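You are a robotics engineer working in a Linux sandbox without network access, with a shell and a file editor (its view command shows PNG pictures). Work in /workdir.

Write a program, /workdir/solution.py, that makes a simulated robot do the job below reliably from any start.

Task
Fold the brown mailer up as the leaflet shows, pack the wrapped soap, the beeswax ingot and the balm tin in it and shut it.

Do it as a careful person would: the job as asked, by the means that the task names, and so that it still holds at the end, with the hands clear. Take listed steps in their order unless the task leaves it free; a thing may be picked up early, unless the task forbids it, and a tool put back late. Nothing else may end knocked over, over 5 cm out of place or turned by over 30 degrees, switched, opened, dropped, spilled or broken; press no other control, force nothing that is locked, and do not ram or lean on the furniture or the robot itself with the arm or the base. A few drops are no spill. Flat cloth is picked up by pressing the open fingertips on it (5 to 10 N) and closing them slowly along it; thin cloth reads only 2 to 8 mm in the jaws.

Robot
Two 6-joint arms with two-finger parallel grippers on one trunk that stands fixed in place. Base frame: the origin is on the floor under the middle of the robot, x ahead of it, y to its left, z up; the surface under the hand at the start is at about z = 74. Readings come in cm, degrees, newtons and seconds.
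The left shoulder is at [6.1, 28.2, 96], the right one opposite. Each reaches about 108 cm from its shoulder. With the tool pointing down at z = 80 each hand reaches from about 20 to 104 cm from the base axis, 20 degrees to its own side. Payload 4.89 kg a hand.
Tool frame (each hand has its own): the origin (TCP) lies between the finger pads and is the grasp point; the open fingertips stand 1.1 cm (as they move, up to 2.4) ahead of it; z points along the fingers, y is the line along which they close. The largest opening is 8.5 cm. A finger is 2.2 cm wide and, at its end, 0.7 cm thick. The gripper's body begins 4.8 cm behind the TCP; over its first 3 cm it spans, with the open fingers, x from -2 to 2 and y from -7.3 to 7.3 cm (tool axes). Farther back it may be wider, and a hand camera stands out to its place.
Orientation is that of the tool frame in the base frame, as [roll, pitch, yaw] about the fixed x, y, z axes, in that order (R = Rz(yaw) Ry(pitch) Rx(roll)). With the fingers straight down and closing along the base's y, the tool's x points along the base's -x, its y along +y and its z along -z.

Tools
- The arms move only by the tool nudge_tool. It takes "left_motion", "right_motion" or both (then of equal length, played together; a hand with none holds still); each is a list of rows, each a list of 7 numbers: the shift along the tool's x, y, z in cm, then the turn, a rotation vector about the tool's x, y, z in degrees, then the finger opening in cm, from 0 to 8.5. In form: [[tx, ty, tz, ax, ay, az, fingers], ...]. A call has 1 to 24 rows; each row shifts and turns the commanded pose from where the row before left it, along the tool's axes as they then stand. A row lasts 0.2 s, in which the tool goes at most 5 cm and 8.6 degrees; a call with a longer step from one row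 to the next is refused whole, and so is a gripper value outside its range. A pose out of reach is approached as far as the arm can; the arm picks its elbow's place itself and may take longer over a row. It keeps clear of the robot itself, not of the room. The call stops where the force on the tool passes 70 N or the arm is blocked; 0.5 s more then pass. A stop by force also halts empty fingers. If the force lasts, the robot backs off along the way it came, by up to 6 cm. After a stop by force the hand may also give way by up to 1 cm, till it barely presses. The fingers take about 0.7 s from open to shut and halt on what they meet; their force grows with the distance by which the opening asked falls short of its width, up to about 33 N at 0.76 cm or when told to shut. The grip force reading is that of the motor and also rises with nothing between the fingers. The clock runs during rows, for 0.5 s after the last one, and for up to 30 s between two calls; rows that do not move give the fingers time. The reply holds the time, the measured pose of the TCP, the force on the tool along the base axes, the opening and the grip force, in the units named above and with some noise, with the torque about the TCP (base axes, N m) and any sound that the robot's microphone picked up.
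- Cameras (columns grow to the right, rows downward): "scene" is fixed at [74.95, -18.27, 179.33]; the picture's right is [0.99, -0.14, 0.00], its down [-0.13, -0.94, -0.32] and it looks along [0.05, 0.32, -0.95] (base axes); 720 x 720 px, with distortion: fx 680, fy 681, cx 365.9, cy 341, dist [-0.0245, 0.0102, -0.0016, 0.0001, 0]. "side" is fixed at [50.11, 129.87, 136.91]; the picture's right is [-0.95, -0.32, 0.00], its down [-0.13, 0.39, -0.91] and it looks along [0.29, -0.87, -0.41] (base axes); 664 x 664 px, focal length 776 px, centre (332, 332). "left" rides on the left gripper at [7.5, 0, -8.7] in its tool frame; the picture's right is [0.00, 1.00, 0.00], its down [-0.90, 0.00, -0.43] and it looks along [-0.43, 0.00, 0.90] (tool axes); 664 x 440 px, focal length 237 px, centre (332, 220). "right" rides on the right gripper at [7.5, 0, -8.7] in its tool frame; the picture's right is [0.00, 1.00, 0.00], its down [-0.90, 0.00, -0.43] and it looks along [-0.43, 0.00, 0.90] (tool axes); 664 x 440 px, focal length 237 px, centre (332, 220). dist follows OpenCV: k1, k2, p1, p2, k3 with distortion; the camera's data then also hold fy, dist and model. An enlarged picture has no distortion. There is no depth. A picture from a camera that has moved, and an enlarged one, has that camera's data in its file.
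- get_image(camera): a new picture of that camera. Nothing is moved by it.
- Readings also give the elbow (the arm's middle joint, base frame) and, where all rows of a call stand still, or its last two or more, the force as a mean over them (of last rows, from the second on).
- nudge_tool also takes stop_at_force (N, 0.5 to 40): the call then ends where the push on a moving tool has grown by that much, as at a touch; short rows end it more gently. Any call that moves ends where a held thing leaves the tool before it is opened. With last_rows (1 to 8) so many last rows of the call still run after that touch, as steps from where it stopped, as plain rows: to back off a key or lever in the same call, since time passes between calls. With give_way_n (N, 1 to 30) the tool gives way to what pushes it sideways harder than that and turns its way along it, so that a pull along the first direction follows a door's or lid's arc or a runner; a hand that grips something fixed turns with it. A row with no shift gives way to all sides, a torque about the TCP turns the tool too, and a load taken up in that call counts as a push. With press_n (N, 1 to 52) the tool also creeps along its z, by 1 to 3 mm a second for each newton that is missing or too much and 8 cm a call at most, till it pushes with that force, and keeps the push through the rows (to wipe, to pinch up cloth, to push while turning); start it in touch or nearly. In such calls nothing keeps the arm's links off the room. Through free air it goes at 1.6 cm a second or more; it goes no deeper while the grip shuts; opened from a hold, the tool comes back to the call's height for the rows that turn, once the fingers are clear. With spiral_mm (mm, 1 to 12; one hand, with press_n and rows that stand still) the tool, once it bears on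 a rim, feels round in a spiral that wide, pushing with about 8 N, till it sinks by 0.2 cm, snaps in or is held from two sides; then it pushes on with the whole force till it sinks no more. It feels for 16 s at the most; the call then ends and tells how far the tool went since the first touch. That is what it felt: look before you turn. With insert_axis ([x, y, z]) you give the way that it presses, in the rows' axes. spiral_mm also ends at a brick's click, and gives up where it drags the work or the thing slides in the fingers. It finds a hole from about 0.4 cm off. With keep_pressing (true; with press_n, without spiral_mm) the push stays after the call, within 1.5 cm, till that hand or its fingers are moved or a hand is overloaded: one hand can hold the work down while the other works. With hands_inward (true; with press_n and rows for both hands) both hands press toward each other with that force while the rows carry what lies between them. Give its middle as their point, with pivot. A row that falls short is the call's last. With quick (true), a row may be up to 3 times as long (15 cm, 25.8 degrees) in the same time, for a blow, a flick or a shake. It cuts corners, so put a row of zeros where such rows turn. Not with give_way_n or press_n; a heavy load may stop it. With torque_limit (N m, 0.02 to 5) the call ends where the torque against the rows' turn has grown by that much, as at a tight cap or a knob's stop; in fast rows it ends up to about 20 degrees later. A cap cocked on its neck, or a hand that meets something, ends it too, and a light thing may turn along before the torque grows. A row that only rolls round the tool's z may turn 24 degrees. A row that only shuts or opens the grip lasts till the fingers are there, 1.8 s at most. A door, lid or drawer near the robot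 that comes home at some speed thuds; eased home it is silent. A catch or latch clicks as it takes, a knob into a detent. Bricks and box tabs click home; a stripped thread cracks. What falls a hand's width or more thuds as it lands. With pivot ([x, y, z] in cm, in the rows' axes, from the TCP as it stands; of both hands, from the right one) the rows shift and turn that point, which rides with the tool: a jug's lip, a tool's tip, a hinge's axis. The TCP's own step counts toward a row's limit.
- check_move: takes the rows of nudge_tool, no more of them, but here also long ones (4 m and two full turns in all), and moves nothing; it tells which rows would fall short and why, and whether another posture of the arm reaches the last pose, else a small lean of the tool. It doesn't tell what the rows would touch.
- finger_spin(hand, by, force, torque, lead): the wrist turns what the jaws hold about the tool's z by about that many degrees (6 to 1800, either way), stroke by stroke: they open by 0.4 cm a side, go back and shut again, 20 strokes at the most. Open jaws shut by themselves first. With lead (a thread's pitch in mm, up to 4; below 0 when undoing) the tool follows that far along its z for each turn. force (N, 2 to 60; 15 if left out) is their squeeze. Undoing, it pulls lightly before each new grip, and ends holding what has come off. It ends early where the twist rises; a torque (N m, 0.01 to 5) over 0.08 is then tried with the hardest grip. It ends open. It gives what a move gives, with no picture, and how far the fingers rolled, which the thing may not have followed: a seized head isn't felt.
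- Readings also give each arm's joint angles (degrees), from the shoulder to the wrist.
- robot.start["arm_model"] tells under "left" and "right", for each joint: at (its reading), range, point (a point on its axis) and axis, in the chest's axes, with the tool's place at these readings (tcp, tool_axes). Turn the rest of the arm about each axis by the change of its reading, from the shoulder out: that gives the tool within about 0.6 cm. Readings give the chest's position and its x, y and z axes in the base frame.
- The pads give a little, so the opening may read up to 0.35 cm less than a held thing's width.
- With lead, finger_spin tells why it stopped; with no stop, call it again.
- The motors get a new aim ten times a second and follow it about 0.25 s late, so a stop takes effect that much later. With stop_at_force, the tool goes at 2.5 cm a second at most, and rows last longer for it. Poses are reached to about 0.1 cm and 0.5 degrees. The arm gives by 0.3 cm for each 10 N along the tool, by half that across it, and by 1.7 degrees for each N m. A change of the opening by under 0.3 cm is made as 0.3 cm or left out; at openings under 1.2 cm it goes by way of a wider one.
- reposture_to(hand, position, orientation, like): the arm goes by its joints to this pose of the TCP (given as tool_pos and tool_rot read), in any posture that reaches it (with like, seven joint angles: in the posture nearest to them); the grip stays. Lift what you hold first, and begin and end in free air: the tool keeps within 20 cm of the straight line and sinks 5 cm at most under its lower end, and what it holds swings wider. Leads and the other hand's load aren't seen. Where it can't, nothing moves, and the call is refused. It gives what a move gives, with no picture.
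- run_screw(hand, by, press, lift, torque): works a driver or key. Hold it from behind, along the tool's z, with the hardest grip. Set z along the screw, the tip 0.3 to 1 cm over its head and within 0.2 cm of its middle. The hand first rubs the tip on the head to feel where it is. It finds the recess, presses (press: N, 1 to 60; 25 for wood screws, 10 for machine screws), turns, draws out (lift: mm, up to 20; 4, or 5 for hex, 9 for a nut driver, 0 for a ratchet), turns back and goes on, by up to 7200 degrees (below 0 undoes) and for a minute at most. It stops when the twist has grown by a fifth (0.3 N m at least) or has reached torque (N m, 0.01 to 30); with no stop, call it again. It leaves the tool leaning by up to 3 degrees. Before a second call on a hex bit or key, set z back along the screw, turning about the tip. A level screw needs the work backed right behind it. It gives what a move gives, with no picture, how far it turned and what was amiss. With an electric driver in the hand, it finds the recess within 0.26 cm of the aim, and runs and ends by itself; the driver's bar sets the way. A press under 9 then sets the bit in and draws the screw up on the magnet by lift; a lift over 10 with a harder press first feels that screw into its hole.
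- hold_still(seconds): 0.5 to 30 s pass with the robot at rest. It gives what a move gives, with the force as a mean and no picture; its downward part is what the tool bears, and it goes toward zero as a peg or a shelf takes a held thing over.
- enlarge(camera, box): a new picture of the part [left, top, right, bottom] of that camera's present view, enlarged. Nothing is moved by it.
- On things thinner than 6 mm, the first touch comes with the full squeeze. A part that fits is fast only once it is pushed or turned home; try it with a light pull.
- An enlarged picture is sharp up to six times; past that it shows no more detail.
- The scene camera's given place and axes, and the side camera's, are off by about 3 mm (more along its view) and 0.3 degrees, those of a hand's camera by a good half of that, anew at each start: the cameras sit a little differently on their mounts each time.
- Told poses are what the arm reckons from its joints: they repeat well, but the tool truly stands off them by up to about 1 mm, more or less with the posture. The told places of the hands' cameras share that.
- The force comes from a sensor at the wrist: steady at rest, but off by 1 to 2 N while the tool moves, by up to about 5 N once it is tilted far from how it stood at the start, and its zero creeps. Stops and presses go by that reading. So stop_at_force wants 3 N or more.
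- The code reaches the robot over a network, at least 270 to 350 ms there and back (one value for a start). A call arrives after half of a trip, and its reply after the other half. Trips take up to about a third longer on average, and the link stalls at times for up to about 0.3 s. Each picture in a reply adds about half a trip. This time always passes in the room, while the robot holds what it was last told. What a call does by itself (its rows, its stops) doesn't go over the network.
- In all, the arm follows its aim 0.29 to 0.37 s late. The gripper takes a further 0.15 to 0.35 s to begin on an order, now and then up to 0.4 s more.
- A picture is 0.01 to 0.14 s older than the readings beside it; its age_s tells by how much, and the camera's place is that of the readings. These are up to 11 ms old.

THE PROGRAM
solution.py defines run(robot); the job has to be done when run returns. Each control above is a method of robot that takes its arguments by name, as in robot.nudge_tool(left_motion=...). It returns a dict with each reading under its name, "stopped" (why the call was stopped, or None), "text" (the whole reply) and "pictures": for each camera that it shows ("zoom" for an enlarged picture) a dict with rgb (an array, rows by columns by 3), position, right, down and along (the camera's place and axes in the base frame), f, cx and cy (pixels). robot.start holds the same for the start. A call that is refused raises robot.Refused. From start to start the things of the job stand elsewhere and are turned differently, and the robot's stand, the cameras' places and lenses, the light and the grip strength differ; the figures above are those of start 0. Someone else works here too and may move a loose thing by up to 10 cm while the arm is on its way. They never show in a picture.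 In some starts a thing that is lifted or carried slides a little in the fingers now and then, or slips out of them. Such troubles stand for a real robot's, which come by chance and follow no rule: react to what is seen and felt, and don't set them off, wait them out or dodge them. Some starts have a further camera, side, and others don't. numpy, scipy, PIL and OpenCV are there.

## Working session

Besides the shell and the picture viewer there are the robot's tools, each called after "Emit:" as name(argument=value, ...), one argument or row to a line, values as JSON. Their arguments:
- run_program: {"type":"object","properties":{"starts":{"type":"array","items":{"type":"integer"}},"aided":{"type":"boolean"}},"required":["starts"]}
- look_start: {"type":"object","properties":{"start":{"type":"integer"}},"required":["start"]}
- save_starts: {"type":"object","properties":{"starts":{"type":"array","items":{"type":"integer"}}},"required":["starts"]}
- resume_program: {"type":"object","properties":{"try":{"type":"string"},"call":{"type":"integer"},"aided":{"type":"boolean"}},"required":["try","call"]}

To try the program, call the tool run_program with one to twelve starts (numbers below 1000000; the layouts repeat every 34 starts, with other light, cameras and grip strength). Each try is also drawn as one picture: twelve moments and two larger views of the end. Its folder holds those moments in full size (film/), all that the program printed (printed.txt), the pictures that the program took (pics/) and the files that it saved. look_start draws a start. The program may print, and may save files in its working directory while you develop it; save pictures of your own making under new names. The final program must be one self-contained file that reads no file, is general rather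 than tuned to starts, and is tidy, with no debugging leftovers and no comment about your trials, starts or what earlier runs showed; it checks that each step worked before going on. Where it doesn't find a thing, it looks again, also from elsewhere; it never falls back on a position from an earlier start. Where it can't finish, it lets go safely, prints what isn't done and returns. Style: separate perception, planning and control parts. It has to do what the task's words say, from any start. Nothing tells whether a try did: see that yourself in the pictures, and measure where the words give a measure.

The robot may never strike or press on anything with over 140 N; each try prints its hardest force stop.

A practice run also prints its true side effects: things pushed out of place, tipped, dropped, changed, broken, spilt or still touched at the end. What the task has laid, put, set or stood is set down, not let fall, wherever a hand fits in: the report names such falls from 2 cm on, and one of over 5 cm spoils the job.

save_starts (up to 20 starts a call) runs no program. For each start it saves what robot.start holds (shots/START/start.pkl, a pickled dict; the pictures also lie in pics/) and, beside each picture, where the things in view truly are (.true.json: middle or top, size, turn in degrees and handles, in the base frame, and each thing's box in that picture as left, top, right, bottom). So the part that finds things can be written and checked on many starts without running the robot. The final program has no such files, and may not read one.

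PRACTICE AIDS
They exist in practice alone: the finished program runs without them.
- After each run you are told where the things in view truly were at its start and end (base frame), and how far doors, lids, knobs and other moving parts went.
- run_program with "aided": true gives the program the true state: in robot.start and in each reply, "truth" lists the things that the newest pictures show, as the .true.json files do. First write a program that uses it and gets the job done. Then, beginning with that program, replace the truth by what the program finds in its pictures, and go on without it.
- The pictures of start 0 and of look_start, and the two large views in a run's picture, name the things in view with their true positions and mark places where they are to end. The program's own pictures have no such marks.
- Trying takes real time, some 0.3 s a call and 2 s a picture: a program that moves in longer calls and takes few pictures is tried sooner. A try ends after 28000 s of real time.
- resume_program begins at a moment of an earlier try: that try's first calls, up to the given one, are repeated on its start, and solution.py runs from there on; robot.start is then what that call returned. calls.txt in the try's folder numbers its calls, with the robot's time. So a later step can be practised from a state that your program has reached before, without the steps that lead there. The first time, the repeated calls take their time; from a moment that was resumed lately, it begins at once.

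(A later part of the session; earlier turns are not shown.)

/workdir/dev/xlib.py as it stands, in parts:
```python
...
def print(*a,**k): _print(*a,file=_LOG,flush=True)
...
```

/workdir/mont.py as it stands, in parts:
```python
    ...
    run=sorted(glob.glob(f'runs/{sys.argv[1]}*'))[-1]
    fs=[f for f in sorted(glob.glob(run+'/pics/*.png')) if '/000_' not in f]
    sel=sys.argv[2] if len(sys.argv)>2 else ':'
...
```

```bash
cd /workdir; ./lg 046_start15 +1 200
```

```text
/workdir/runs/046_start15
[1] aside t=2.7 | l [-41.18 -10.38 14.02] F[ 0.9 1.1 -0.4] g0.0/28 p-42 | r [ 39.26 -34.41 14.06] F[0. 0.4 0.6] g0.0/28 p11
[4] LOOK aside (71.73 27.48 -73.4 t0) 
[5] calibrate t=6.8 | l [-19.51 1.48 21.96] F[ 0.4 -0.3 -0.6] g8.52/0 p-17 | r [14.96 -8.87 22.01] F[ 0.1 0.1 -0.2] g8.52/0 p31
[8] LOOK calibrate0 (71.73 27.48 -73.3 t0) 
[9] calibrate t=12.1 | l [-19.53 1.49 22.05] F[0. 0.5 0.4] g8.52/0 p-17 | r [14.93 -8.84 22.04] F[0.1 0.3 0.5] g8.52/0 p31
[12] LOOK calibrate1 (71.73 27.48 -73.3 t0) 
[13] check_move every row is in reach
[14] check_move every row is in reach
[15] to cage t=17.0 | l [-17.53 8.76 6.02] F[-0.1 0.6 0.8] g0.0/26 p-15 | r [17.49 -8.75 6.08] F[-0.4 -0.2 0.7] g0.0/28 p29
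[18] LOOK over cage (71.74 27.48 -73.4 t0) 
[19] t=19.8 | l [-17.52 8.79 1.57] F[0.5 0.3 1.2] g0.0/26 p-15 | r [17.6 -8.76 1.58] F[0.1 0.2 0.6] g0.0/28 p29
[20] cage t=22.3 | l [-16.58 7.88 -0.01] F[-1.6 2.6 4.7] g0.0/26 p-14 | r [16.65 -7.77 0.01] F[ 2.3 -2.3 5.1] g0.0/28 p30
[21] carry 2 t=28.1 | l [-17.24 2.19 -0.01] F[-3.4 3.7 5.3] g0.0/26 p-15 | r [ 11.07 -21.32 -0.2 ] F[ 0.6 -0.1 0. ] g0.0/28 p37
[22] t=29.9 | l [-16.45 1.42 -0.03] F[-3. 4.2 5.8] g0.0/26 p-14 | r [ 10.93 -23.08 -0.14] F[ 1.2 -0.1 0.2] g0.0/29 p37
[23] uncage t=32.5 | l [-20.33 11.57 14.07] F[0.1 0.3 0.7] g0.0/26 p-16 | r [ 20.34 -11.61 14.08] F[-0.2 0.1 -0.3] g0.0/28 p37
[26] LOOK placed (60.62 26.80 -89.8 t0) 
[27] to seesaw t=39.5 | l [-12. 27.76 2.54] F[ 2.4 -2.3 -1.9] g0.0/26 p-23 | r [ 3. -10.85 1.67] F[-0.5 0.7 0.4] g0.0/28 p45
[28] seesaw t=42.1 | r [ 3.04 -10.79 -0.82] F[-0.3 1.1 1.2] g0.0/28 p45
[29] under t=43.9 | l [-7.04 27.77 2.54] F[ 0.5 -1.7 -2.8] g0.0/27 p-20
[30] let down t=46.0 | r [ 3.04 -10.83 1.43] F[-0.3 0.3 -1.1] g0.0/29 p45
[31] t=47.2 | r [ 3.03 -10.81 3.05] F[-0.7 0.8 -0.9] g0.0/28 p45
[33] LOOK flap on finger (60.50 26.70 -90.0 t9) front=-2
[34] to hold t=50.1 | r [2.03 0.81 1.86] F[-0.4 -0.1 0.8] g8.52/0 p44
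[35] hold t=52.1 | l [-7.24 27.83 2.56] F[ 1.2 -1.8 -3.7] g0.0/26 p-20 | r [1.97 0.86 0.54] F[ 3.2 -1.2 21.2] g8.56/2 p44
[38] LOOK flap lifted (60.52 26.70 -90.2 t0) back=8 front=-2 lid=6
[39] break back t=58.7 | l [-7.03 25.99 9.08] F[ 2.1 -1.9 -2.1] g0.0/26 p-20 | r [1.95 0.86 0.53] F[ 2.2 -0.8 21. ] g8.56/1 p44
[40] t=60.1 | l [-7.07 26.02 9.04] F[ 2.4 -1.7 -2.9] g0.0/26 p-20 | r [2.04 0.74 3.03] F[-0.1 0.4 0.2] g8.52/0 p44
[43] LOOK back broken (60.50 26.68 -90.5 t0) back=29 front=-2
[44] to hold t=65.7 | r [19.99 1.13 1.87] F[-0.4 0.2 0.1] g7.08/0 p26
[45] hold t=68.5 | r [20. 1.24 0.49] F[ 1. -3.1 27.4] g7.36/12 p26
[48] LOOK strip held (60.50 26.66 -90.5 t0) back=30
[49] fold back t=76.6 | l [-6.96 0.22 20.56] F[ 0.2 0.2 -0.4] g0.0/26 p-19 | r [19.97 1.25 0.49] F[ 1. -4.2 28.3] g7.36/12 p26
[50] t=80.4 | l [-0.94 -2.55 7.35] F[0.4 2.7 1.7] g0.0/26 p-6 | r [19.97 1.25 0.48] F[ 0.8 -4. 28.6] g7.36/13 p26
[51] t=88.2 | r [19.97 1.25 0.48] F[ 1.2 -4. 28.4] g7.36/12 p26
[52] ease t=94.0 | l [-6.97 9.06 21.32] F[ 1.9 -1.4 -3. ] g0.0/26 p-23 | r [19.97 1.25 0.49] F[ 1.2 -4.4 29. ] g7.4/13 p26
[53] t=95.2 | l [-6.94 10.63 21.01] F[ 1.4 -1.8 -2.4] g0.0/27 p-23 | r [19.97 1.25 0.48] F[ 1.1 -4.2 28.3] g7.36/13 p26
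[54] away t=96.9 stopped in row 4 (right hand): the held thing left the tool; the commanded pose is now the measured one | l [-17.63 12.2 20.97] F[ 2. -2.6 -2. ] g0.0/26 p-30 | r [20. 1.12 5.81] F[-0.
[55] t=98.2 | l [-21. 12.55 21.01] F[ 2.4 -1.7 -1.9] g0.0/26 p-32 | r [19.97 1.08 7.96] F[-0.7 0.3 -1.3] g6.96/0 p26
[58] LOOK back done (60.50 26.69 -90.5 t0) back=79
[59] before front t=105.5 | l [-22.02 -2. 14. ] F[ 1.3 -0.9 -1. ] g0.0/26 p-34 | r [ 8.32 -13.96 3.84] F[-0.3 0.5 -0.6] g0.0/28 p44
[60] t=107.2 | l [-22.02 -2. 14. ] F[ 1.6 -1. -1.3] g0.0/27 p-34 | r [ 7.03 -14.24 -3.79] F[-0.5 -0.3 -0.4] g0.0/29 p46
[61] to hold t=109.6 | l [-4.46 0.97 1.93] F[ 0.8 -1.7 -1. ] g0.0/26 p-22
[62] hold t=111.6 | l [-4.47 1.01 0.59] F[ 4.7 -9.4 32.4] g0.0/26 p-22
[63] break front t=114.6 | l [-4.48 1.02 0.59] F[ 4.8 -8.9 32.2] g0.0/26 p-22 | r [ 7. -11.03 2.86] F[-0.2 -1.6 -5.9] g0.0/28 p43
[66] LOOK front broken (60.50 26.68 -90.5 t0) back=79 front=46
[67] fold front 147 t=120.2 | l [-4.52 1.12 0.6 ] F[ 4.2 -5.4 31.3] g0.0/26 p-22 | r [ 6.97 -2.83 4.13] F[-1. -7.4 3.6] g0.0/28 p37
[68] t=128.1 | l [-4.53 1.16 0.6 ] F[ 4.2 -4.2 30.7] g0.0/26 p-22 | r [ 6.96 -2.72 4.14] F[-1.6 -5.1 3.3] g0.0/28 p37
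[69] ease t=132.4 | l [-4.53 1.16 0.6 ] F[ 4.1 -4.4 30.8] g0.0/27 p-22 | r [ 6.99 -9.02 4.79] F[-0.8 0.3 -0.4] g0.0/28 p42
[70] t=134.6 | l [-19.98 -1.98 12.03] F[ 1.9 -0.5 -1.6] g0.0/26 p-33 | r [ 18.95 -11.99 16.77] F[-0.9 -0. -0.7] g0.0/28 p32
[73] LOOK front done (60.67 26.70 -89.7 t0) 
[74] out t=138.2 | l [-23.95 -8.96 9.99] F[ 1.7 -1.6 -2. ] g0.0/27 p-49
[75] to hold t=143.5 | r [ 1.99 -0.06 1.65] F[-0.5 0. 0.6] g8.52/0 p43
[76] hold t=145.7 | r [ 1.92 -0.05 0.39] F[ 3.8 -6.5 28.2] g8.56/1 p43
[79] LOOK ears held -1 (60.70 26.70 -89.6 t0) back=78 front=82
[80] to front ear t=149.7 | l [-13.82 -9.18 3.11] F[ 2. -2.4 -2. ] g0.0/26 p-49 | r [ 1.9 -0.07 0.39] F[ 4.6 -6.6 28.2] g8.56/1 p43
[81] fold ear t=154.3 | l [-6.82 -3.7 3.76] F[ 1. -1.4 -1.5] g0.0/27 p-28 | r [ 1.87 -0.05 0.38] F[ 3.2 -6.1 27.7] g8.56/1 p43
[82] t=161.1 | r [ 1.87 -0.03 0.39] F[ 1.9 -4. 27.4] g8.56/1 p43
[83] ease t=164.1 | l [-20.04 -3.05 6.82] F[ 2.3 -2.3 -2.2] g0.0/26 p-44 | r [ 1.86 -0.03 0.38] F[ 2.2 -3.9 27.5] g8.56/1 p43
[84] to back ear t=168.1 | l [-13.78 9. 3.07] F[ 0.4 -1.3 -1.4] g0.0/27 p-22 | r [ 1.86 -0.02 0.4 ] F[ 1.1 -4.1 27.1] g8.6/1 p43
[85] fold ear t=173.8 | l [-8.27 2.81 3.89] F[ 0.2 -2. -1.5] g0.0/26 p-32 | r [ 1.86 -0.01 0.4 ] F[ 1.5 -3.8 27.5] g8.6/2 p43
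[86] t=175.4 | l [-6.71 3.8 3.78] F[ 1.1 -2.7 -1.5] g0.0/26 p-30 | r [ 1.86 -0. 0.4 ] F[ 1.5 -3.6 27.3] g8.6/2 p43
[87] t=182.2 | r [1.86 0.01 0.4 ] F[ 1.6 -3.4 27.3] g8.6/1 p43
[88] ease t=185.2 | l [-20.42 3.13 6.82] F[ 2.2 -2.5 -2.8] g0.0/26 p-42 | r [1.86 0.01 0.4 ] F[ 2.1 -3.4 27.2] g8.6/1 p43
[89] out t=187.0 | l [-23.93 -9.01 10.02] F[ 1.8 -1.3 -1.3] g0.0/26 p-49 | r [1.86 0.02 0.4 ] F[ 1.7 -2.8 27.2] g8.6/2 p43
[92] LOOK ears done -1 (60.78 26.74 -89.7 t0) Lbear=82 Lfear=85 back=73 front=76
[93] lift t=190.0 | r [ 1.99 -0.15 12.04] F[-0.5 0.1 -0.3] g8.52/0 p43
[94] out t=192.9 | r [23.97 -9.11 10.05] F[-1.2 0.8 -1.2] g0.0/26 p20
[95] to hold t=196.5 | l [-1.96 -0.04 1.68] F[-0. -0.1 0.8] g8.52/0 p-0
[96] hold t=198.7 | l [-1.87 0.01 0.36] F[-0.4 -7.4 36.2] g8.56/1 p0
[99] LOOK ears held 1 (60.78 26.74 -89.7 t0) Lbear=82 Lfear=85 back=73 front=76
[100] to front ear t=203.6 | l [-1.87 0.03 0.36] F[-0.3 -6.8 36.4] g8.56/2 p0 | r [13.88 -9.09 3.01] F[-0.8 0.6 -0.9] g0.0/27 p32
[101] fold ear t=208.3 | l [-1.87 0.05 0.36] F[ 0.1 -6.2 36.1] g8.56/1 p0 | r [ 6.81 -3.67 3.78] F[-0.1 1.2 -0.9] g0.0/26 p24
[102] t=215.1 | l [-1.86 0.06 0.36] F[-0.1 -5.6 35.9] g8.56/1 p0
[103] ease t=218.1 | l [-1.89 0.07 0.34] F[-0.2 -5.9 33.7] g8.56/1 p0 | r [20.12 -3.01 6.77] F[-1.2 0.5 -1.5] g0.0/27 p14
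[104] to back ear t=222.1 | l [-1.93 0.08 0.34] F[ 1.2 -5.1 34. ] g8.56/1 p-0 | r [13.84 9.1 3.08] F[-0.6 0.7 -0.7] g0.0/27 p16
[105] fold ear t=227.8 | l [-1.93 0.1 0.34] F[ 0.9 -4.7 33.5] g8.56/1 p-0 | r [8.22 2.79 3.87] F[ 0.5 0.7 -0.8] g0.0/26 p27
[106] t=229.4 | l [-1.94 0.1 0.34] F[ 1.2 -4.6 33.5] g8.56/1 p-0 | r [6.76 3.8 3.74] F[-0.4 -0.3 -0.5] g0.0/26 p29
[107] t=236.2 | l [-1.94 0.12 0.34] F[ 0.8 -4.4 33.3] g8.56/1 p-0
[108] ease t=240.1 | l [-1.9 0.12 0.34] F[ 0.1 -3.3 33.4] g8.56/1 p0 | r [20.47 3.15 6.79] F[-1.7 0.8 -1.3] g0.0/27 p14
[109] out t=242.0 | l [-1.93 0.12 0.36] F[-0.1 -3.3 33.5] g8.6/1 p-0 | r [23.89 -9.1 9.98] F[-0.9 1. -1.2] g0.0/27 p20
[112] LOOK ears done 1 (60.88 26.74 -89.7 t0) Lbear=82 Lfear=85 Rbear=82 Rfear=84 back=74 front=74
[113] lift t=245.1 | l [-1.95 -0.03 12.06] F[-0.3 0. -0.6] g8.52/0 p-0
[114] t=247.2 | l [-23.95 -5.98 14.06] F[ 0.7 0.6 -0.4] g0.0/26 p-26
[115] out t=249.3 | r [25.95 -6.03 11.96] F[-1.4 0.4 -1.5] g0.0/26 p16
[116] to hold t=252.5 | l [-3.45 0.07 1.62] F[-0.1 0.2 0.7] g7.04/0 p-2
[117] hold t=255.5 | l [-3.5 0.13 0.19] F[-3.3 -7.5 42.5] g7.6/21 p-2
[120] LOOK strip held 1 (60.81 26.77 -89.8 t0) Lbear=82 Lfear=85 Rbear=82 Rfear=84 back=74 front=74
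[121] under strip t=260.3 | l [-3.47 0.22 0.19] F[-2.6 -7.4 42.5] g7.6/21 p-2 | r [22.91 -5.32 -2.25] F[-0.6 0.4 -1.5] g0.0/26 p14
[122] lift strip t=264.7 | l [-3.45 0.23 0.19] F[-2.1 -6.8 42.1] g7.6/21 p-2 | r [11.29 -4.77 12.49] F[ 0.3 0.6 -0.9] g0.0/26 p32
[123] ease strip t=267.3 | l [-3.45 0.24 0.19] F[-2.6 -7.4 42. ] g7.6/20 p-2 | r [23.07 -4.75 7.67] F[-1.5 0.6 -1.1] g0.0/26 p15
[126] LOOK strip free 1 (60.90 26.74 -89.5 t0) Lbear=82 Lfear=85 Rbear=82 Rfear=84 Router=40 back=74 front=74
[127] roll t=274.6 | l [-3.49 0.16 0.18] F[-1.5 -6.1 41.6] g7.6/21 p-2 | r [11.2 2.14 10.26] F[1.4 0.8 0.5] g8.52/0 p34
[128] t=277.0 | l [-3.48 0.17 0.18] F[-1.6 -6.1 41.7] g7.6/21 p-2 | r [9.07 2. 8.18] F[0.7 1.3 1.4] g8.56/0 p37
[129] holder to ears t=278.3 stopped in row 3 (left hand): the held thing left the tool; the commanded pose is now the measured one | l [-3.47 0.03 7. ] F[-0.7 -0.1 0. ] g6.92/0 p-2
[130] t=284.2 | l [-15.42 -2.5 11.16] F[ 1.8 -3.4 -2.8] g8.32/0 p-38
[131] t=287.0 | l [-9.32 0.05 8.72] F[ 0.9 -2.3 -2.8] g8.32/0 p-33
[134] LOOK over ears (60.93 27.27 -89.7 t0) Lbear=82 Lfear=84 Rbear=106 Rfear=106 Rinner=11 Router=94 Rtop=55
[135] press t=292.6 | l [-9.47 0.16 7.24] F[ 2.5 -0.7 12.4] g5.64/0 p-35
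[138] LOOK half rolled 1 (60.93 27.27 -89.7 t0) Lbear=76 Lfear=78 Rbear=90 Rfear=90 Rinner=10 Router=90 Rtop=61
[139] roll in t=299.6 | l [-9.49 0.13 7.22] F[ 2. -1.5 12.2] g5.64/0 p-35 | r [8.74 1.44 2.87] F[0.3 0.2 3.5] g3.52/2 p43
[140] squeeze t=300.9 stopped in row 3 (right hand): the held thing left the tool; the commanded pose is now the measured one | l [-9.52 0.15 7.3 ] F[ 1.9 -2.7 2.8] g5.6/0 p-35 | r [9.24 1.46 2.43] F[
[141] t=302.9 | l [-9.51 0.17 7.37] F[ 2. -2.6 5. ] g5.56/0 p-35 | r [9.94 1.5 2.55] F[2.3 0.8 6.8] g0.92/28 p42
[144] LOOK squeezed 1 (61.00 27.33 -89.4 t0) Lbear=75 Lfear=78 Rbear=90 Rfear=90 Rinner=110 Router=90 Rtop=70
[145] ease t=306.6 | l [-9.47 0.16 7.37] F[ 1.5 -2.4 4.9] g5.56/0 p-35 | r [9.97 1.5 1.93] F[ 2. -0. 0.7] g0.96/2 p42
[146] seat t=309.2 | l [-9.46 0.15 7.37] F[ 1.2 -2.1 4.1] g5.52/0 p-35 | r [9.93 1.53 1. ] F[ 4.9 -1.5 18.4] g0.96/4 p42 ['heard: click, click']
[147] ease t=312.3 | l [-9.48 0.16 7.37] F[ 0.7 -2.4 4.6] g5.56/0 p-35 | r [9.86 1.44 2.02] F[1.8 0.6 0. ] g1.12/1 p42
[148] seat t=315.6 | r [9.75 1.37 0.89] F[ 8.4 -4.8 35.6] g1.2/4 p42
[149] away t=318.1 | l [-17.38 0.05 11.21] F[ 1.5 -2.6 -2.9] g5.52/0 p-41 | r [19.67 -6.13 14.12] F[-0.6 0. -0.3] g4.0/0 p37
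[152] LOOK rolled 1 (61.03 27.47 -89.2 t0) Lbear=76 Lfear=78 Rfear=90 Rinner=87 Router=90 Rtop=92
[153] out t=324.5 | l [-26.05 -6.1 12.29] F[ 1.9 -1. -2.1] g0.0/28 p-48
[154] to hold t=327.6 | r [ 2.75 -0.1 1.49] F[ 0.3 -0.2 0.2] g6.04/0 p42
[155] hold t=330.7 | r [ 2.74 -0.09 0.23] F[ 6.6 -8. 30.8] g6.32/11 p42
[158] LOOK strip held -1 (61.01 27.48 -89.0 t0) Lbear=76 Lfear=78 Rbear=90 Rfear=90 Rinner=87 Router=90 Rtop=92 back=90 front=89
[159] under strip t=335.4 | l [-22.9 -5.06 -1.95] F[ 1.4 -2.1 -3. ] g0.0/28 p-51 | r [ 2.72 -0.05 0.23] F[ 4.9 -5.7 31.1] g6.32/11 p42
[160] lift strip t=339.8 | l [-11.38 -4.51 12.74] F[-0.1 -1.2 -1.7] g0.0/28 p-27 | r [ 2.71 -0.03 0.23] F[ 3.9 -5.3 30.8] g6.32/12 p42
[161] ease strip t=342.4 | l [-23.21 -4.59 7.95] F[ 1.8 -1.3 -1.8] g0.0/29 p-48 | r [ 2.7 -0.02 0.23] F[ 4.1 -5. 31. ] g6.36/12 p42
[164] LOOK strip free -1 (61.09 27.50 -89.3 t0) Lfear=85 Rbear=90 Rfear=90 Rinner=87 Router=90 Rtop=92 back=87 front=87
[165] roll t=349.6 | l [-11.37 2.12 10.6 ] F[-0.7 -1.3 -0.5] g8.52/0 p-24 | r [ 2.7 -0.07 0.25] F[ 2.8 -3.8 30.3] g6.32/11 p42
[166] t=352.0 | l [-9.23 1.99 8.53] F[-0.6 -0.3 0.6] g8.52/0 p-20 | r [ 2.7 -0.07 0.25] F[ 3. -4.1 30.5] g6.32/12 p42
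[167] holder away t=353.4 stopped in row 3 (right hand): the held thing left the tool; the commanded pose is now the measured one | r [ 2.78 -0.17 9.14] F[-0.3 0.2 -0.2] g5.96/0 p42
[168] t=355.9 | r [17.97 -3.98 12.99] F[-0.5 0. -0.1] g4.96/0 p36
[171] LOOK half rolled -1 (61.11 27.10 -89.3 t0) Lbear=90 Lfear=90 Linner=11 Louter=90 Ltop=56 Rfear=90 Rtop=92 back=87
[172] roll in t=363.0 | l [-8.84 1.46 3.14] F[2. 1. 1.7] g3.52/0 p-10
[173] squeeze t=365.4 | l [-10.15 1.42 2.73] F[ 0.1 -1.7 5.7] g0.96/21 p-11
[176] LOOK squeezed -1 (61.29 27.22 -89.0 t0) Lbear=90 Lfear=90 Linner=108 Louter=90 Ltop=72 Rfear=90 Rtop=92 back=88 front=88
[177] ease t=369.9 | l [-10.07 1.49 2.38] F[ 0.3 -0.4 -0.2] g0.96/2 p-11
[178] seat t=372.5 | l [-10.03 1.46 1.05] F[ 1. -2. 12.4] g0.96/2 p-11 ['heard: click, click']
[179] ease t=374.7 | l [-10.02 1.49 2.41] F[ 0.2 0.8 -0.1] g1.16/0 p-11
[180] seat t=377.9 | l [-10.09 1.43 0.86] F[ 0.5 -3.6 35. ] g1.16/0 p-11
[181] away t=380.6 | l [-20.13 -6.19 14.31] F[ 0.2 -0.3 0.2] g4.04/0 p-25 | r [25.67 -4.29 16.98] F[-0.7 -0.3 -0.1] g4.96/0 p31
[184] LOOK rolled -1 (61.40 27.33 -88.9 t0) Lbear=90 Lfear=90 Linner=86 Louter=90 Ltop=93 Rfear=90 Rinner=88 Router=90 Rtop=92
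[185] pinch wall t=386.0 | l [-10. -2.55 4.84] F[ 0.3 -0.4 0.8] g0.96/35 p-12
[186] slide t=388.8 | l [-10.07 -2.55 4.85] F[-0.1 0. -0.1] g0.96/35 p-6
[187] free wall t=392.0 | l [-16.2 -4.65 13.85] F[ 1.3 -0. -0.4] g3.24/0 p-14
[188] t=394.0 | l [-26.21 -6.16 18.32] F[ 1. -0.9 -1.5] g0.0/26 p-32
[191] LOOK slid (69.60 24.10 -89.5 t0) Lfear=90 Linner=87 Louter=90 Ltop=93 Rbear=90 Rfear=90 Rinner=88 Router=90 Rtop=92
[192] beside box t=397.2 | r [22.99 -2.99 13.36] F[-0.2 -0.8 0.4] g7.24/0 p28
[194] LOOK goods wrapped soap (69.60 24.10 -89.5 t0) Lfear=90 Louter=90 Ltop=93 Rbear=90 Rfear=90 Rinner=88 Router=90 Rtop=92
[195] check_move every row is in reach
[196] to item 20 19.0 t=400.9 | r [43.62 5.41 6.22] F[-1.1 -0.5 -0.3] g7.24/0 p6
[197] LOOK near wrapped soap (69.59 24.11 -89.6 t0) Lbear=90 Lfear=90 Linner=87 Louter=90 Ltop=93 front=89
[198] around t=402.9 | r [43.61 5.56 2.23] F[-0.9 -0.2 0.3] g7.24/0 p6
[199] feel t=404.9 TOUCH | r [43.61 5.54 1.27] F[-0.6 -0.5 0.7] g7.24/0 p6
[200] grip -0.02 t=407.8 | r [43.66 5.56 1.59] F[-0.6 0. -0.5] g4.8/35 p6
[201] lift t=409.4 | r [43.67 5.56 4.76] F[-0. -0.1 -1.3] g4.8/35 p6
[202] carry t=411.9 | r [23. -2.02 4.92] F[-0.3 -0.5 -0.8] g4.8/34 p28
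[203] carry in t=415.7 | r [-2.2 0.35 2.46] F[-0.4 -0.5 -0.7] g4.8/35 p42
[204] set down t=418.3 TOUCH | r [-2.19 0.38 1.02] F[-0.4 -0.2 1.1] g4.8/35 p42
[205] release t=420.5 | r [-2.17 0.31 3.57] F[-0.7 -0.2 -0.5] g5.6/0 p42
[206] beside t=423.1 | r [1.62 0.34 0.94] F[-0.1 -0.1 0.3] g0.0/28 p40
[207] push t=426.0 | r [-1.93 0.3 0.93] F[ 0.6 -0.5 -0.3] g0.0/28 p42
[208] off t=427.6 | r [-0.98 0.27 3.3 ] F[-0.6 0. -0.6] g0.0/28 p42
[209] out t=429.9 | r [ 0.04 -1.07 13.38] F[-0.5 -0.3 -0.3] g8.52/0 p42
[212] LOOK packed wrapped soap (69.60 24.13 -89.6 t0) Linner=87 Ltop=93 Rfear=90 Rinner=88 Rtop=92 back=89 front=89
 [('wrapped soap', array([-5.56, 0.24, 1.2 ]), -179.0, 0), ('beeswax ingot', array([35.96, 2.72, 1.7 ]), -161.0, 0), ('balm tin', array([28.13, 0.08, 1.7 ]), -161.0, 0)]
[213] beside box t=433.7 | r [23.04 -3.04 13.35] F[-1. 0.1 -0.4] g7.44/0 p28
[215] LOOK goods balm tin (69.60 24.10 -89.5 t0) Lfear=90 Louter=90 Ltop=93 Rbear=90 Rfear=90 Rinner=88 Router=90 Rtop=92
[216] check_move every row is in reach
[217] to item 20 0 t=436.8 | r [28.12 -0.02 6.27] F[ 0.3 -0.3 0.6] g7.44/0 p23
[218] LOOK near balm tin (69.60 24.10 -89.5 t0) Lfear=90 Louter=90 Ltop=93 Rbear=90 Rfear=90 Rinner=88 Router=90 Rtop=92
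[219] around t=438.8 | r [28.1 -0.02 2.29] F[-0.7 -0.7 0.5] g7.44/0 p23
[220] feel t=440.9 TOUCH | r [28.11 -0. 1.26] F[-0.3 -0.2 0.7] g7.44/0 p23
[221] grip -0.03 t=443.8 | r [28.1 -0.05 1.59] F[-0.3 -0.4 -0.9] g4.96/34 p23
[222] lift t=445.4 | r [28.1 -0.04 4.78] F[-0.7 -0.4 -0.7] g4.96/34 p23
[223] carry t=446.7 | r [23.06 -2.13 4.91] F[-0.1 -0.5 -0.3] g4.96/35 p28
[224] carry in t=450.1 | r [2.26 1.3 2.38] F[-0.2 -0.4 -0.1] g4.92/33 p40
[225] set down t=452.5 TOUCH | r [2.21 1.32 1. ] F[-0.1 -0.5 1.2] g4.92/34 p40
[226] release t=454.7 | r [2.21 1.25 3.53] F[-0.3 -0.7 -0.3] g5.76/0 p40
[227] beside t=457.3 | r [-1.66 1.28 1. ] F[-0.4 -0.7 0.2] g0.0/28 p42
[228] push t=460.2 | r [1.86 1.24 0.99] F[-0.8 -0.5 0. ] g0.0/28 p40
[229] off t=461.9 | r [0.86 1.27 3.31] F[-0.5 -0.5 -0.3] g0.0/28 p40
[230] out t=464.2 | r [ 0.03 -1.12 13.33] F[-0.1 -0.1 0.1] g8.48/0 p42
[233] LOOK packed balm tin (69.60 24.13 -89.6 t0) Linner=87 Ltop=93 Rfear=90 Rinner=88 Rtop=92 back=89 front=89
 [('wrapped soap', array([-5.56, 0.24, 1.2 ]), -179.0, 0), ('beeswax ingot', array([35.96, 2.72, 1.7 ]), -161.0, 0), ('balm tin', array([5.45, 1.76, 1.1 ]), -160.0, 0)]
[234] beside box t=468.0 | r [23.11 -3.13 13.34] F[-0.7 -1. 0.3] g5.6/0 p28
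[236] LOOK goods beeswax ingot (69.60 24.10 -89.5 t0) Lfear=90 Louter=90 Ltop=93 Rbear=90 Rfear=90 Rinner=88 Router=90 Rtop=92
[237] check_move every row is in reach
[238] to item 20 19.0 t=471.4 | r [35.95 2.58 6.25] F[-0.7 -0.8 0. ] g5.6/0 p13
[239] LOOK near beeswax ingot (69.60 24.10 -89.5 t0) Lbear=90 Lfear=90 Linner=87 Louter=90 Ltop=93 Rbear=90 Router=90 Rtop=92
[240] around t=473.5 | r [35.88 2.58 2.82] F[-1.3 -1.3 11.2] g5.72/3 p13
[241] feel t=474.9 TOUCH | r [35.92 2.61 2.83] F[ 0.3 -1.3 2.9] g5.64/0 p13
[242] grip 1.00 t=477.3 | r [35.97 2.63 2.97] F[-1. -0.3 -0.3] g0.0/28 p13
[243] lift t=478.6 | r [36. 2.57 5.16] F[-0.7 -0.7 -0.8] g0.0/28 p13
DROPPED
[244] beside box t=480.8 | r [23. -3.12 13.79] F[-0.4 -0.7 -0.1] g5.56/0 p28
[246] LOOK goods beeswax ingot (69.60 24.10 -89.5 t0) Lfear=90 Louter=90 Ltop=93 Rbear=90 Rfear=90 Rinner=88 Router=90 Rtop=92
[247] check_move every row is in reach
[248] to item 20 29.0 t=484.5 | r [33.28 1.19 6.7 ] F[-0.9 -0.5 0.4] g5.56/0 p14
[249] LOOK near beeswax ingot (69.60 24.10 -89.5 t0) Lfear=90 Louter=90 Ltop=93 Rbear=90 Rfear=90 Rinner=88 Router=90 Rtop=92
[250] around t=486.6 | r [33.25 1.22 2.71] F[-1.1 -0.3 0.1] g5.56/0 p14
[251] feel t=489.0 TOUCH | r [33.24 1.23 1.28] F[-1. 0.2 0.6] g5.56/0 p14
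[252] grip 0.01 t=491.2 | r [33.3 1.17 1.57] F[-0.9 -0.5 -0.3] g3.2/35 p14
[253] lift t=492.8 | r [33.3 1.14 4.75] F[-0.9 -0.8 -1.1] g3.2/35 p14
[254] carry t=494.8 | r [23.09 -2.17 4.87] F[-0.2 -0.4 -0.6] g3.2/35 p28
[255] carry in t=498.4 | r [0.05 0.14 2.43] F[-0.5 -0.7 0.2] g3.2/34 p41
[256] set down t=500.8 TOUCH | r [0.1 0.1 0.96] F[-0.7 -0.6 1.2] g3.2/35 p41
[257] release t=503.0 | r [0.05 0.06 3.58] F[-0.9 -0.5 -0.7] g4.08/0 p41
[258] out t=505.2 | r [ 0.12 -1.22 13.39] F[-1.1 -0.3 -0.8] g8.52/0 p42
[261] LOOK packed beeswax ingot (69.60 24.13 -89.6 t0) Linner=87 Ltop=93 Rfear=90 Rinner=88 Rtop=92 back=89 front=89
 [('wrapped soap', array([-5.66, 0.24, 1.2 ]), -179.0, 0), ('beeswax ingot', array([0.03, 0.2 , 1.1 ]), -179.0, 0), ('balm tin', array([5.45, 1.76, 1.1 ]), -160.0, 0)]
[262] t=508.8 | r [23.15 -4.24 14.34] F[-0.7 0.1 -0.4] g3.0/0 p29
[263] pinch wall t=513.2 | l [-9.97 -2.56 4.91] F[ 0.6 -0.6 1.1] g0.96/35 p-6
[264] press t=514.8 | l [-9.97 -2.55 4.91] F[ 1.1 -3.3 19.8] g0.96/35 p-6
[267] LOOK wing held 1 (69.61 24.12 -89.3 t0) Lbear=90 Lfear=90 Linner=88 Louter=90 Ltop=93 Rtop=92 back=89 front=89
[268] behind wing t=522.0 | l [-9.99 -2.49 4.9 ] F[ 1.4 -4. 19.1] g0.96/35 p-6 | r [13.01 8.97 13.55] F[-0.9 -0.5 -1. ] g0.0/28 p12
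[269] fold wing t=527.8 | l [-10.02 -2.44 4.89] F[-0. -3.4 16.7] g0.96/35 p-7 | r [ 7.52 4.62 13.67] F[ 0.7 -0.3 -0.9] g4.36/0 p17
[270] t=530.5 | l [-10.01 -2.43 4.88] F[-0. -2.4 15.9] g0.96/35 p-7 | r [ 5.67 5.33 13.63] F[ 0.3 -0.8 -1.1] g2.64/1 p18
[271] t=538.3 | l [-10.03 -2.41 4.87] F[ 0.4 -2.4 17.7] g0.96/35 p-7
[272] ease wing t=542.1 | l [-9.99 -2.4 4.86] F[ 0.4 -2.4 17.8] g0.96/35 p-6 | r [18.1 5. 15.64] F[-1.3 -0.2 -1. ] g5.08/0 p9
[275] LOOK wing done 1 (69.71 24.10 -89.3 t0) Lbear=90 Lfear=90 Linner=87 Louter=90 Ltop=93 Rtop=92 Rwing=88 back=90 front=89
[276] free wall t=546.5 | l [-16.06 -4.67 13.82] F[0.5 0.1 0. ] g3.24/0 p-14
[277] pinch wall t=552.3 | r [10.03 -2.74 4.5 ] F[-0.8 -0.7 0.5] g3.32/0 p38
[278] t=554.2 | r [10.06 -2.69 4.47] F[-0.6 -0.9 0.1] g0.96/34 p38
[279] press t=555.8 | r [10.04 -2.68 4.45] F[ 0.3 -0.3 14.1] g0.96/34 p38
[282] LOOK wing held -1 (69.70 24.10 -89.0 t0) Lfear=90 Ltop=92 Rbear=90 Rfear=90 Rinner=89 Router=90 Rtop=92 Rwing=88 back=90 front=89
[283] behind wing t=563.1 | l [-12.98 9.08 13.91] F[ 1.1 -2.8 -3.4] g0.0/27 p-25 | r [10.03 -2.72 4.44] F[-0. -0.2 13.1] g0.96/35 p38
[284] fold wing t=568.9 | l [-7.53 4.74 14.18] F[-0.3 -1.4 -3.2] g4.36/0 p-22 | r [10.03 -2.73 4.43] F[ 1. -1.1 12.9] g0.96/35 p38
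[285] t=570.9 | l [-5.71 5.42 14.17] F[ 0.1 -3.2 -2.5] g2.6/1 p-21 | r [10.02 -2.73 4.44] F[ 0.5 -0.9 13. ] g0.96/35 p38
[286] t=578.7 | l [-5.7 5.43 14.16] F[ 0.6 -2.8 -2.8] g2.6/1 p-21 | r [10.01 -2.72 4.43] F[ 0.5 -0.9 12.8] g0.96/35 p38
[287] ease wing t=582.5 | l [-18.12 5.02 16. ] F[ 2.5 -2.7 -3.3] g5.08/0 p-30 | r [10.01 -2.72 4.43] F[ 0.2 0.2 12.9] g0.96/35 p38
[290] LOOK wing done -1 (69.72 24.13 -89.2 t0) Ltop=92 Lwing=88 Rbear=90 Rfear=90 Rinner=89 Router=90 Rtop=92 Rwing=88 back=90 front=90
[291] pinch flap t=589.1 | l [-2.19 6.65 22.66] F[ 0.4 -0.3 -1. ] g0.28/30 p-6 | r [10.04 -2.69 4.43] F[ 0.1 -0.8 13.1] g0.96/34 p38
[292] fold flap t=594.1 | l [-2.13 3.96 19.58] F[ 3. -4.4 -1.2] g0.32/30 p-9 | r [ 9.92 -2.61 4.46] F[-2.1 0.7 13.4] g0.96/34 p38
[293] t=601.9 | l [-2.18 3.96 19.61] F[ 3.3 -4.6 -2.2] g0.32/30 p-9 | r [ 9.91 -2.61 4.47] F[-2.1 0.9 13.5] g0.96/35 p38
[294] ease flap t=606.1 | l [-4.66 -0.8 25.36] F[ 1.9 -2.5 -2.2] g3.0/0 p-12 | r [ 9.94 -2.61 4.43] F[-1. 1.4 11.6] g0.96/35 p38
[297] LOOK flap done (69.80 24.20 -89.0 t0) Lwing=88 Rbear=90 Rfear=90 Rinner=89 Router=90 Rtop=92 Rwing=88 back=89 flap=55 front=90
[298] free wall t=610.5 | l [-4.54 -0.85 25.33] F[ 2.5 -2.9 -1.1] g3.0/0 p-12 | r [16.06 -4.77 13.53] F[-0.7 -0.5 -1. ] g3.24/0 p35
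[299] backstop t=614.7 | r [7.05 7.22 5.07] F[-0.9 0.3 -0.8] g0.0/28 p17
[300] to flap t=617.5 | l [ 0.7 5.97 23.74] F[ 0.7 -0.7 -0.3] g4.84/0 p3
[301] tuck t=623.2 | l [ 0.89 -2.37 12.57] F[ 1.6 -2.7 4.3] g4.76/4 p4
[302] t=626.4 | l [ 0.9 -3.29 9.38] F[ 1.6 -3.9 4.6] g4.8/4 p4
[305] LOOK tucked (69.60 24.28 -90.0 t0) Lwing=89 Rbear=90 Rfear=90 Rinner=89 Router=90 Rtop=91 Rwing=89 back=91 flap=113 front=90 lid=65
[306] open t=630.2 | l [ 1.03 -6. 9.42] F[ 0.5 0.2 -0.6] g8.52/0 p4
[309] LOOK tucked open (69.60 24.28 -90.0 t0) Lwing=89 Rbear=90 Rfear=90 Rinner=89 Router=90 Rtop=90 Rwing=89 back=91 flap=104 front=89 lid=64
[310] shut t=634.2 | l [ 1.11 -6.65 6.58] F[-0. -1.4 1.5] g8.52/0 p4
[311] home t=636.8 | l [ 1.1 -6.59 5.14] F[ 1. -0.4 2.6] g8.52/0 p4
[312] t=644.6 
[313] clear t=647.0 | l [-17.03 -6.73 15.92] F[ 0.7 0.2 -0.7] g8.52/0 p-18 | r [20.99 7.53 15.03] F[-1.6 0. -1.2] g0.0/28 p7
[314] t=650.8 
[317] LOOK shut (69.60 24.27 -90.0 t0) Lbear=90 Lfear=90 Linner=88 Louter=90 Ltop=92 Lwing=89 Rbear=90 Rinner=89 Router=90 Rtop=90 Rwing=89
```

View /workdir/runs/046_start15/film.png

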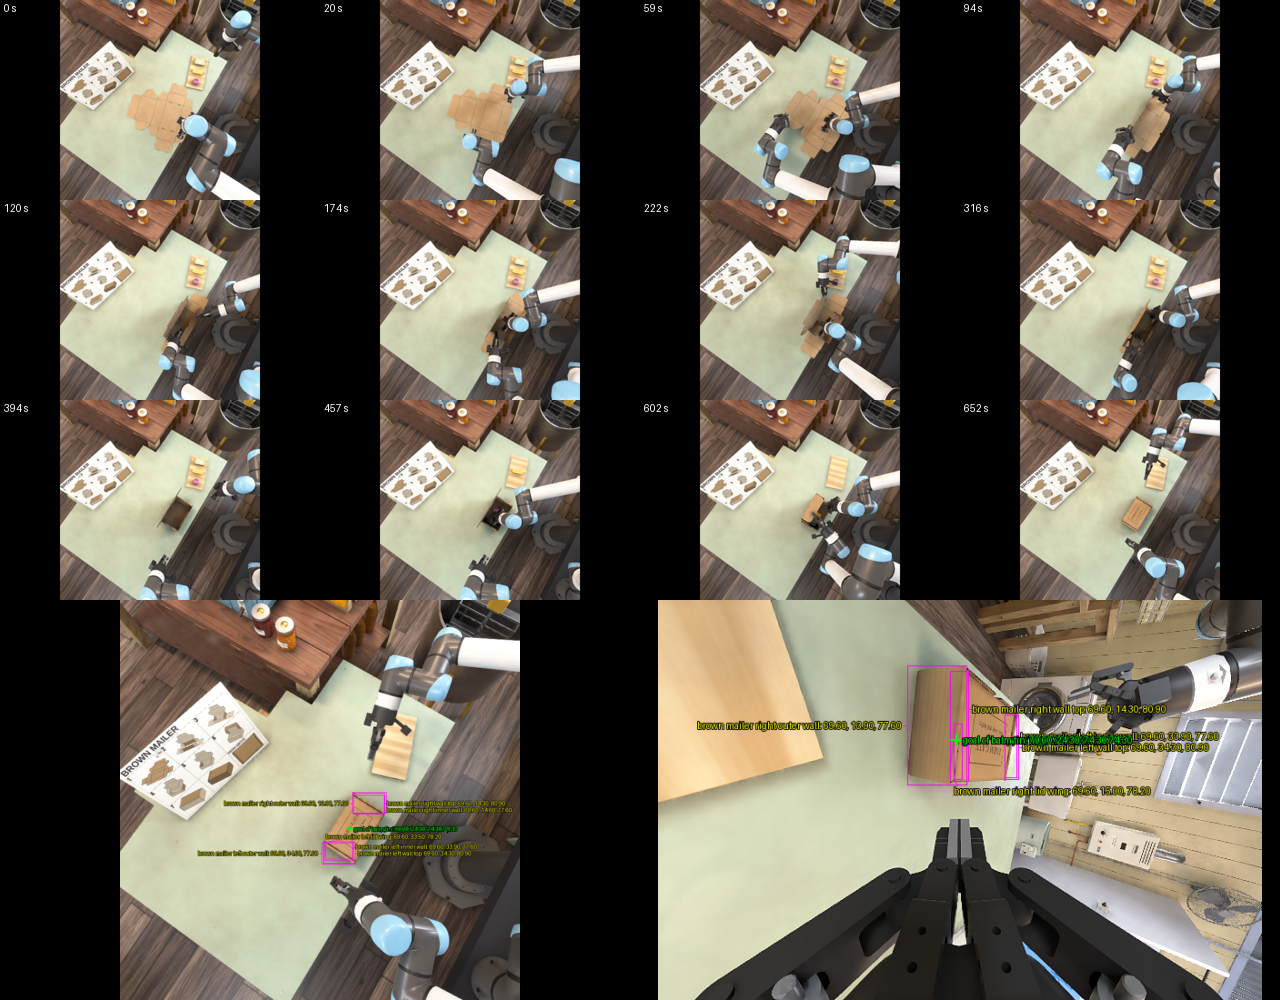

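```bash
cd /workdir; cat > lk.py <<'E'
"""loader for recorded looks"""
import pickle,glob,json,os
import numpy as np, cv2
from PIL import Image
def load(run):
    run=glob.glob(f'/workdir/runs/{run}')[0]
    f=glob.glob(run+'/**/looks.pkl',recursive=True)[0]
    L=pickle.load(open(f,'rb'))
    fs=[f for f in sorted(glob.glob(run+'/pics/*.png')) if '/000_' not in f]
    for l in L:
        l['files']={c:fs[i] for c,(i,d) in l['pics'].items()}; l['run']=os.path.basename(run)
    return L
def pic(l,c):
    d=dict(l['pics'][c][1]); d['rgb']=np.array(Image.open(l['files'][c]).convert('RGB')); return d
def sheet(ims,cols,w,out='/workdir/pics/m.png',labels=None):
    ims=[cv2.resize(i,(w,int(i.shape[0]*w/i.shape[1])),interpolation=cv2.INTER_AREA if i.shape[1]>w else cv2.INTER_CUBIC) for i in ims]
    h=max(i.shape[0] for i in ims); rows=(len(ims)+cols-1)//cols
    W=np.zeros((rows*h,cols*w,3),np.uint8)
    for k,i in enumerate(ims):
        if i.ndim==2: i=np.dstack([i]*3)
        i=np.ascontiguousarray(i)
        if labels: cv2.putText(i,str(labels[k]),(3,14),0,0.45,(255,0,0),1,cv2.LINE_AA)
        W[k//cols*h:k//cols*h+i.shape[0],k%cols*w:k%cols*w+w]=i
    Image.fromarray(W).save(out)
E
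python3 - <<'E'
from lk import *
L=load('046_start15')
print([l['tag'] for l in L])
l=L[1]
for c in l['pics']: print(c,l['files'][c],l['pics'][c][1], pic(l,c)['rgb'].shape)
print(L[0]['pics']['scene'])
print(L[0]['truth']['beeswax ingot'])
sel=[1,2,3,4]
sheet([pic(L[i],c)['rgb'] for i in sel for c in ('left','right','zoom')],3,500,labels=[L[i]['tag']+c for i in sel for c in ('left','right','zoom')])
E
```

```text
['aside', 'calibrate0', 'calibrate1', 'over cage', 'placed', 'flap on finger', 'flap lifted', 'back broken', 'strip held', 'back done', 'front broken', 'front done', 'ears held -1', 'ears done -1', 'ears held 1', 'ears done 1', 'strip held 1', 'strip free 1', 'over ears', 'half rolled 1', 'squeezed 1', 'rolled 1', 'strip held -1', 'strip free -1', 'half rolled -1', 'squeezed -1', 'rolled -1', 'slid', 'goods wrapped soap', 'near wrapped soap', 'packed wrapped soap', 'goods balm tin', 'near balm tin', 'packed balm tin', 'goods beeswax ingot', 'near beeswax ingot', 'goods beeswax ingot', 'near beeswax ingot', 'packed beeswax ingot', 'wing held 1', 'wing done 1', 'wing held -1', 'wing done -1', 'flap done', 'tucked', 'tucked open', 'shut']
left /workdir/runs/046_start15/pics/006_left.png {'position': array([ 63.29,  52.78, 105.89]), 'right': array([ 8.206e-01,  5.716e-01, -4.000e-04]), 'down': array([ 0.5158, -0.7401,  0.4316]), 'along': array([ 0.2463, -0.3543, -0.9021]), 'f': 236.6, 'cx': 332.0, 'cy': 220.0, 'age_s': 0.028} (440, 664, 3)
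right /workdir/runs/046_start15/pics/007_right.png {'position': array([ 63.14,   4.46, 105.82]), 'right': array([-0.8187,  0.5741, -0.002 ]), 'down': array([0.5169, 0.7385, 0.433 ]), 'along': array([ 0.25  ,  0.3535, -0.9014]), 'f': 236.6, 'cx': 332.0, 'cy': 220.0, 'age_s': 0.018} (440, 664, 3)
zoom /workdir/runs/046_start15/pics/008_zoom.png {'position': array([ 73.92,  36.11, 186.22]), 'right': array([-0.842 , -0.5395,  0.    ]), 'down': array([-0.5291,  0.8257, -0.1956]), 'along': array([ 0.1055, -0.1647, -0.9807]), 'f': 1328.5, 'cx': 352.3, 'cy': 191.8, 'age_s': 0.041} (720, 720, 3)
(0, {'position': array([ 73.92,  36.11, 186.22]), 'right': array([-0.842 , -0.5395,  0.    ]), 'down': array([-0.5291,  0.8257, -0.1956]), 'along': array([ 0.1055, -0.1647, -0.9807]), 'f': 546.6, 'cx': 365.9, 'cy': 341.0, 'fy': 547.4, 'dist': array([-0.0245,  0.0102, -0.0016,  0.0001,  0.    ]), 'model': 'radial', 'age_s': 0.036})
{'name': 'beeswax ingot', 'centre': [72.6, -11.8, 75.7], 'size': [8.0, 3.2, 1.6], 'yaw': -161.0, 'tilt': 0, 'foot_top_z': [74.9, 76.5]}
```

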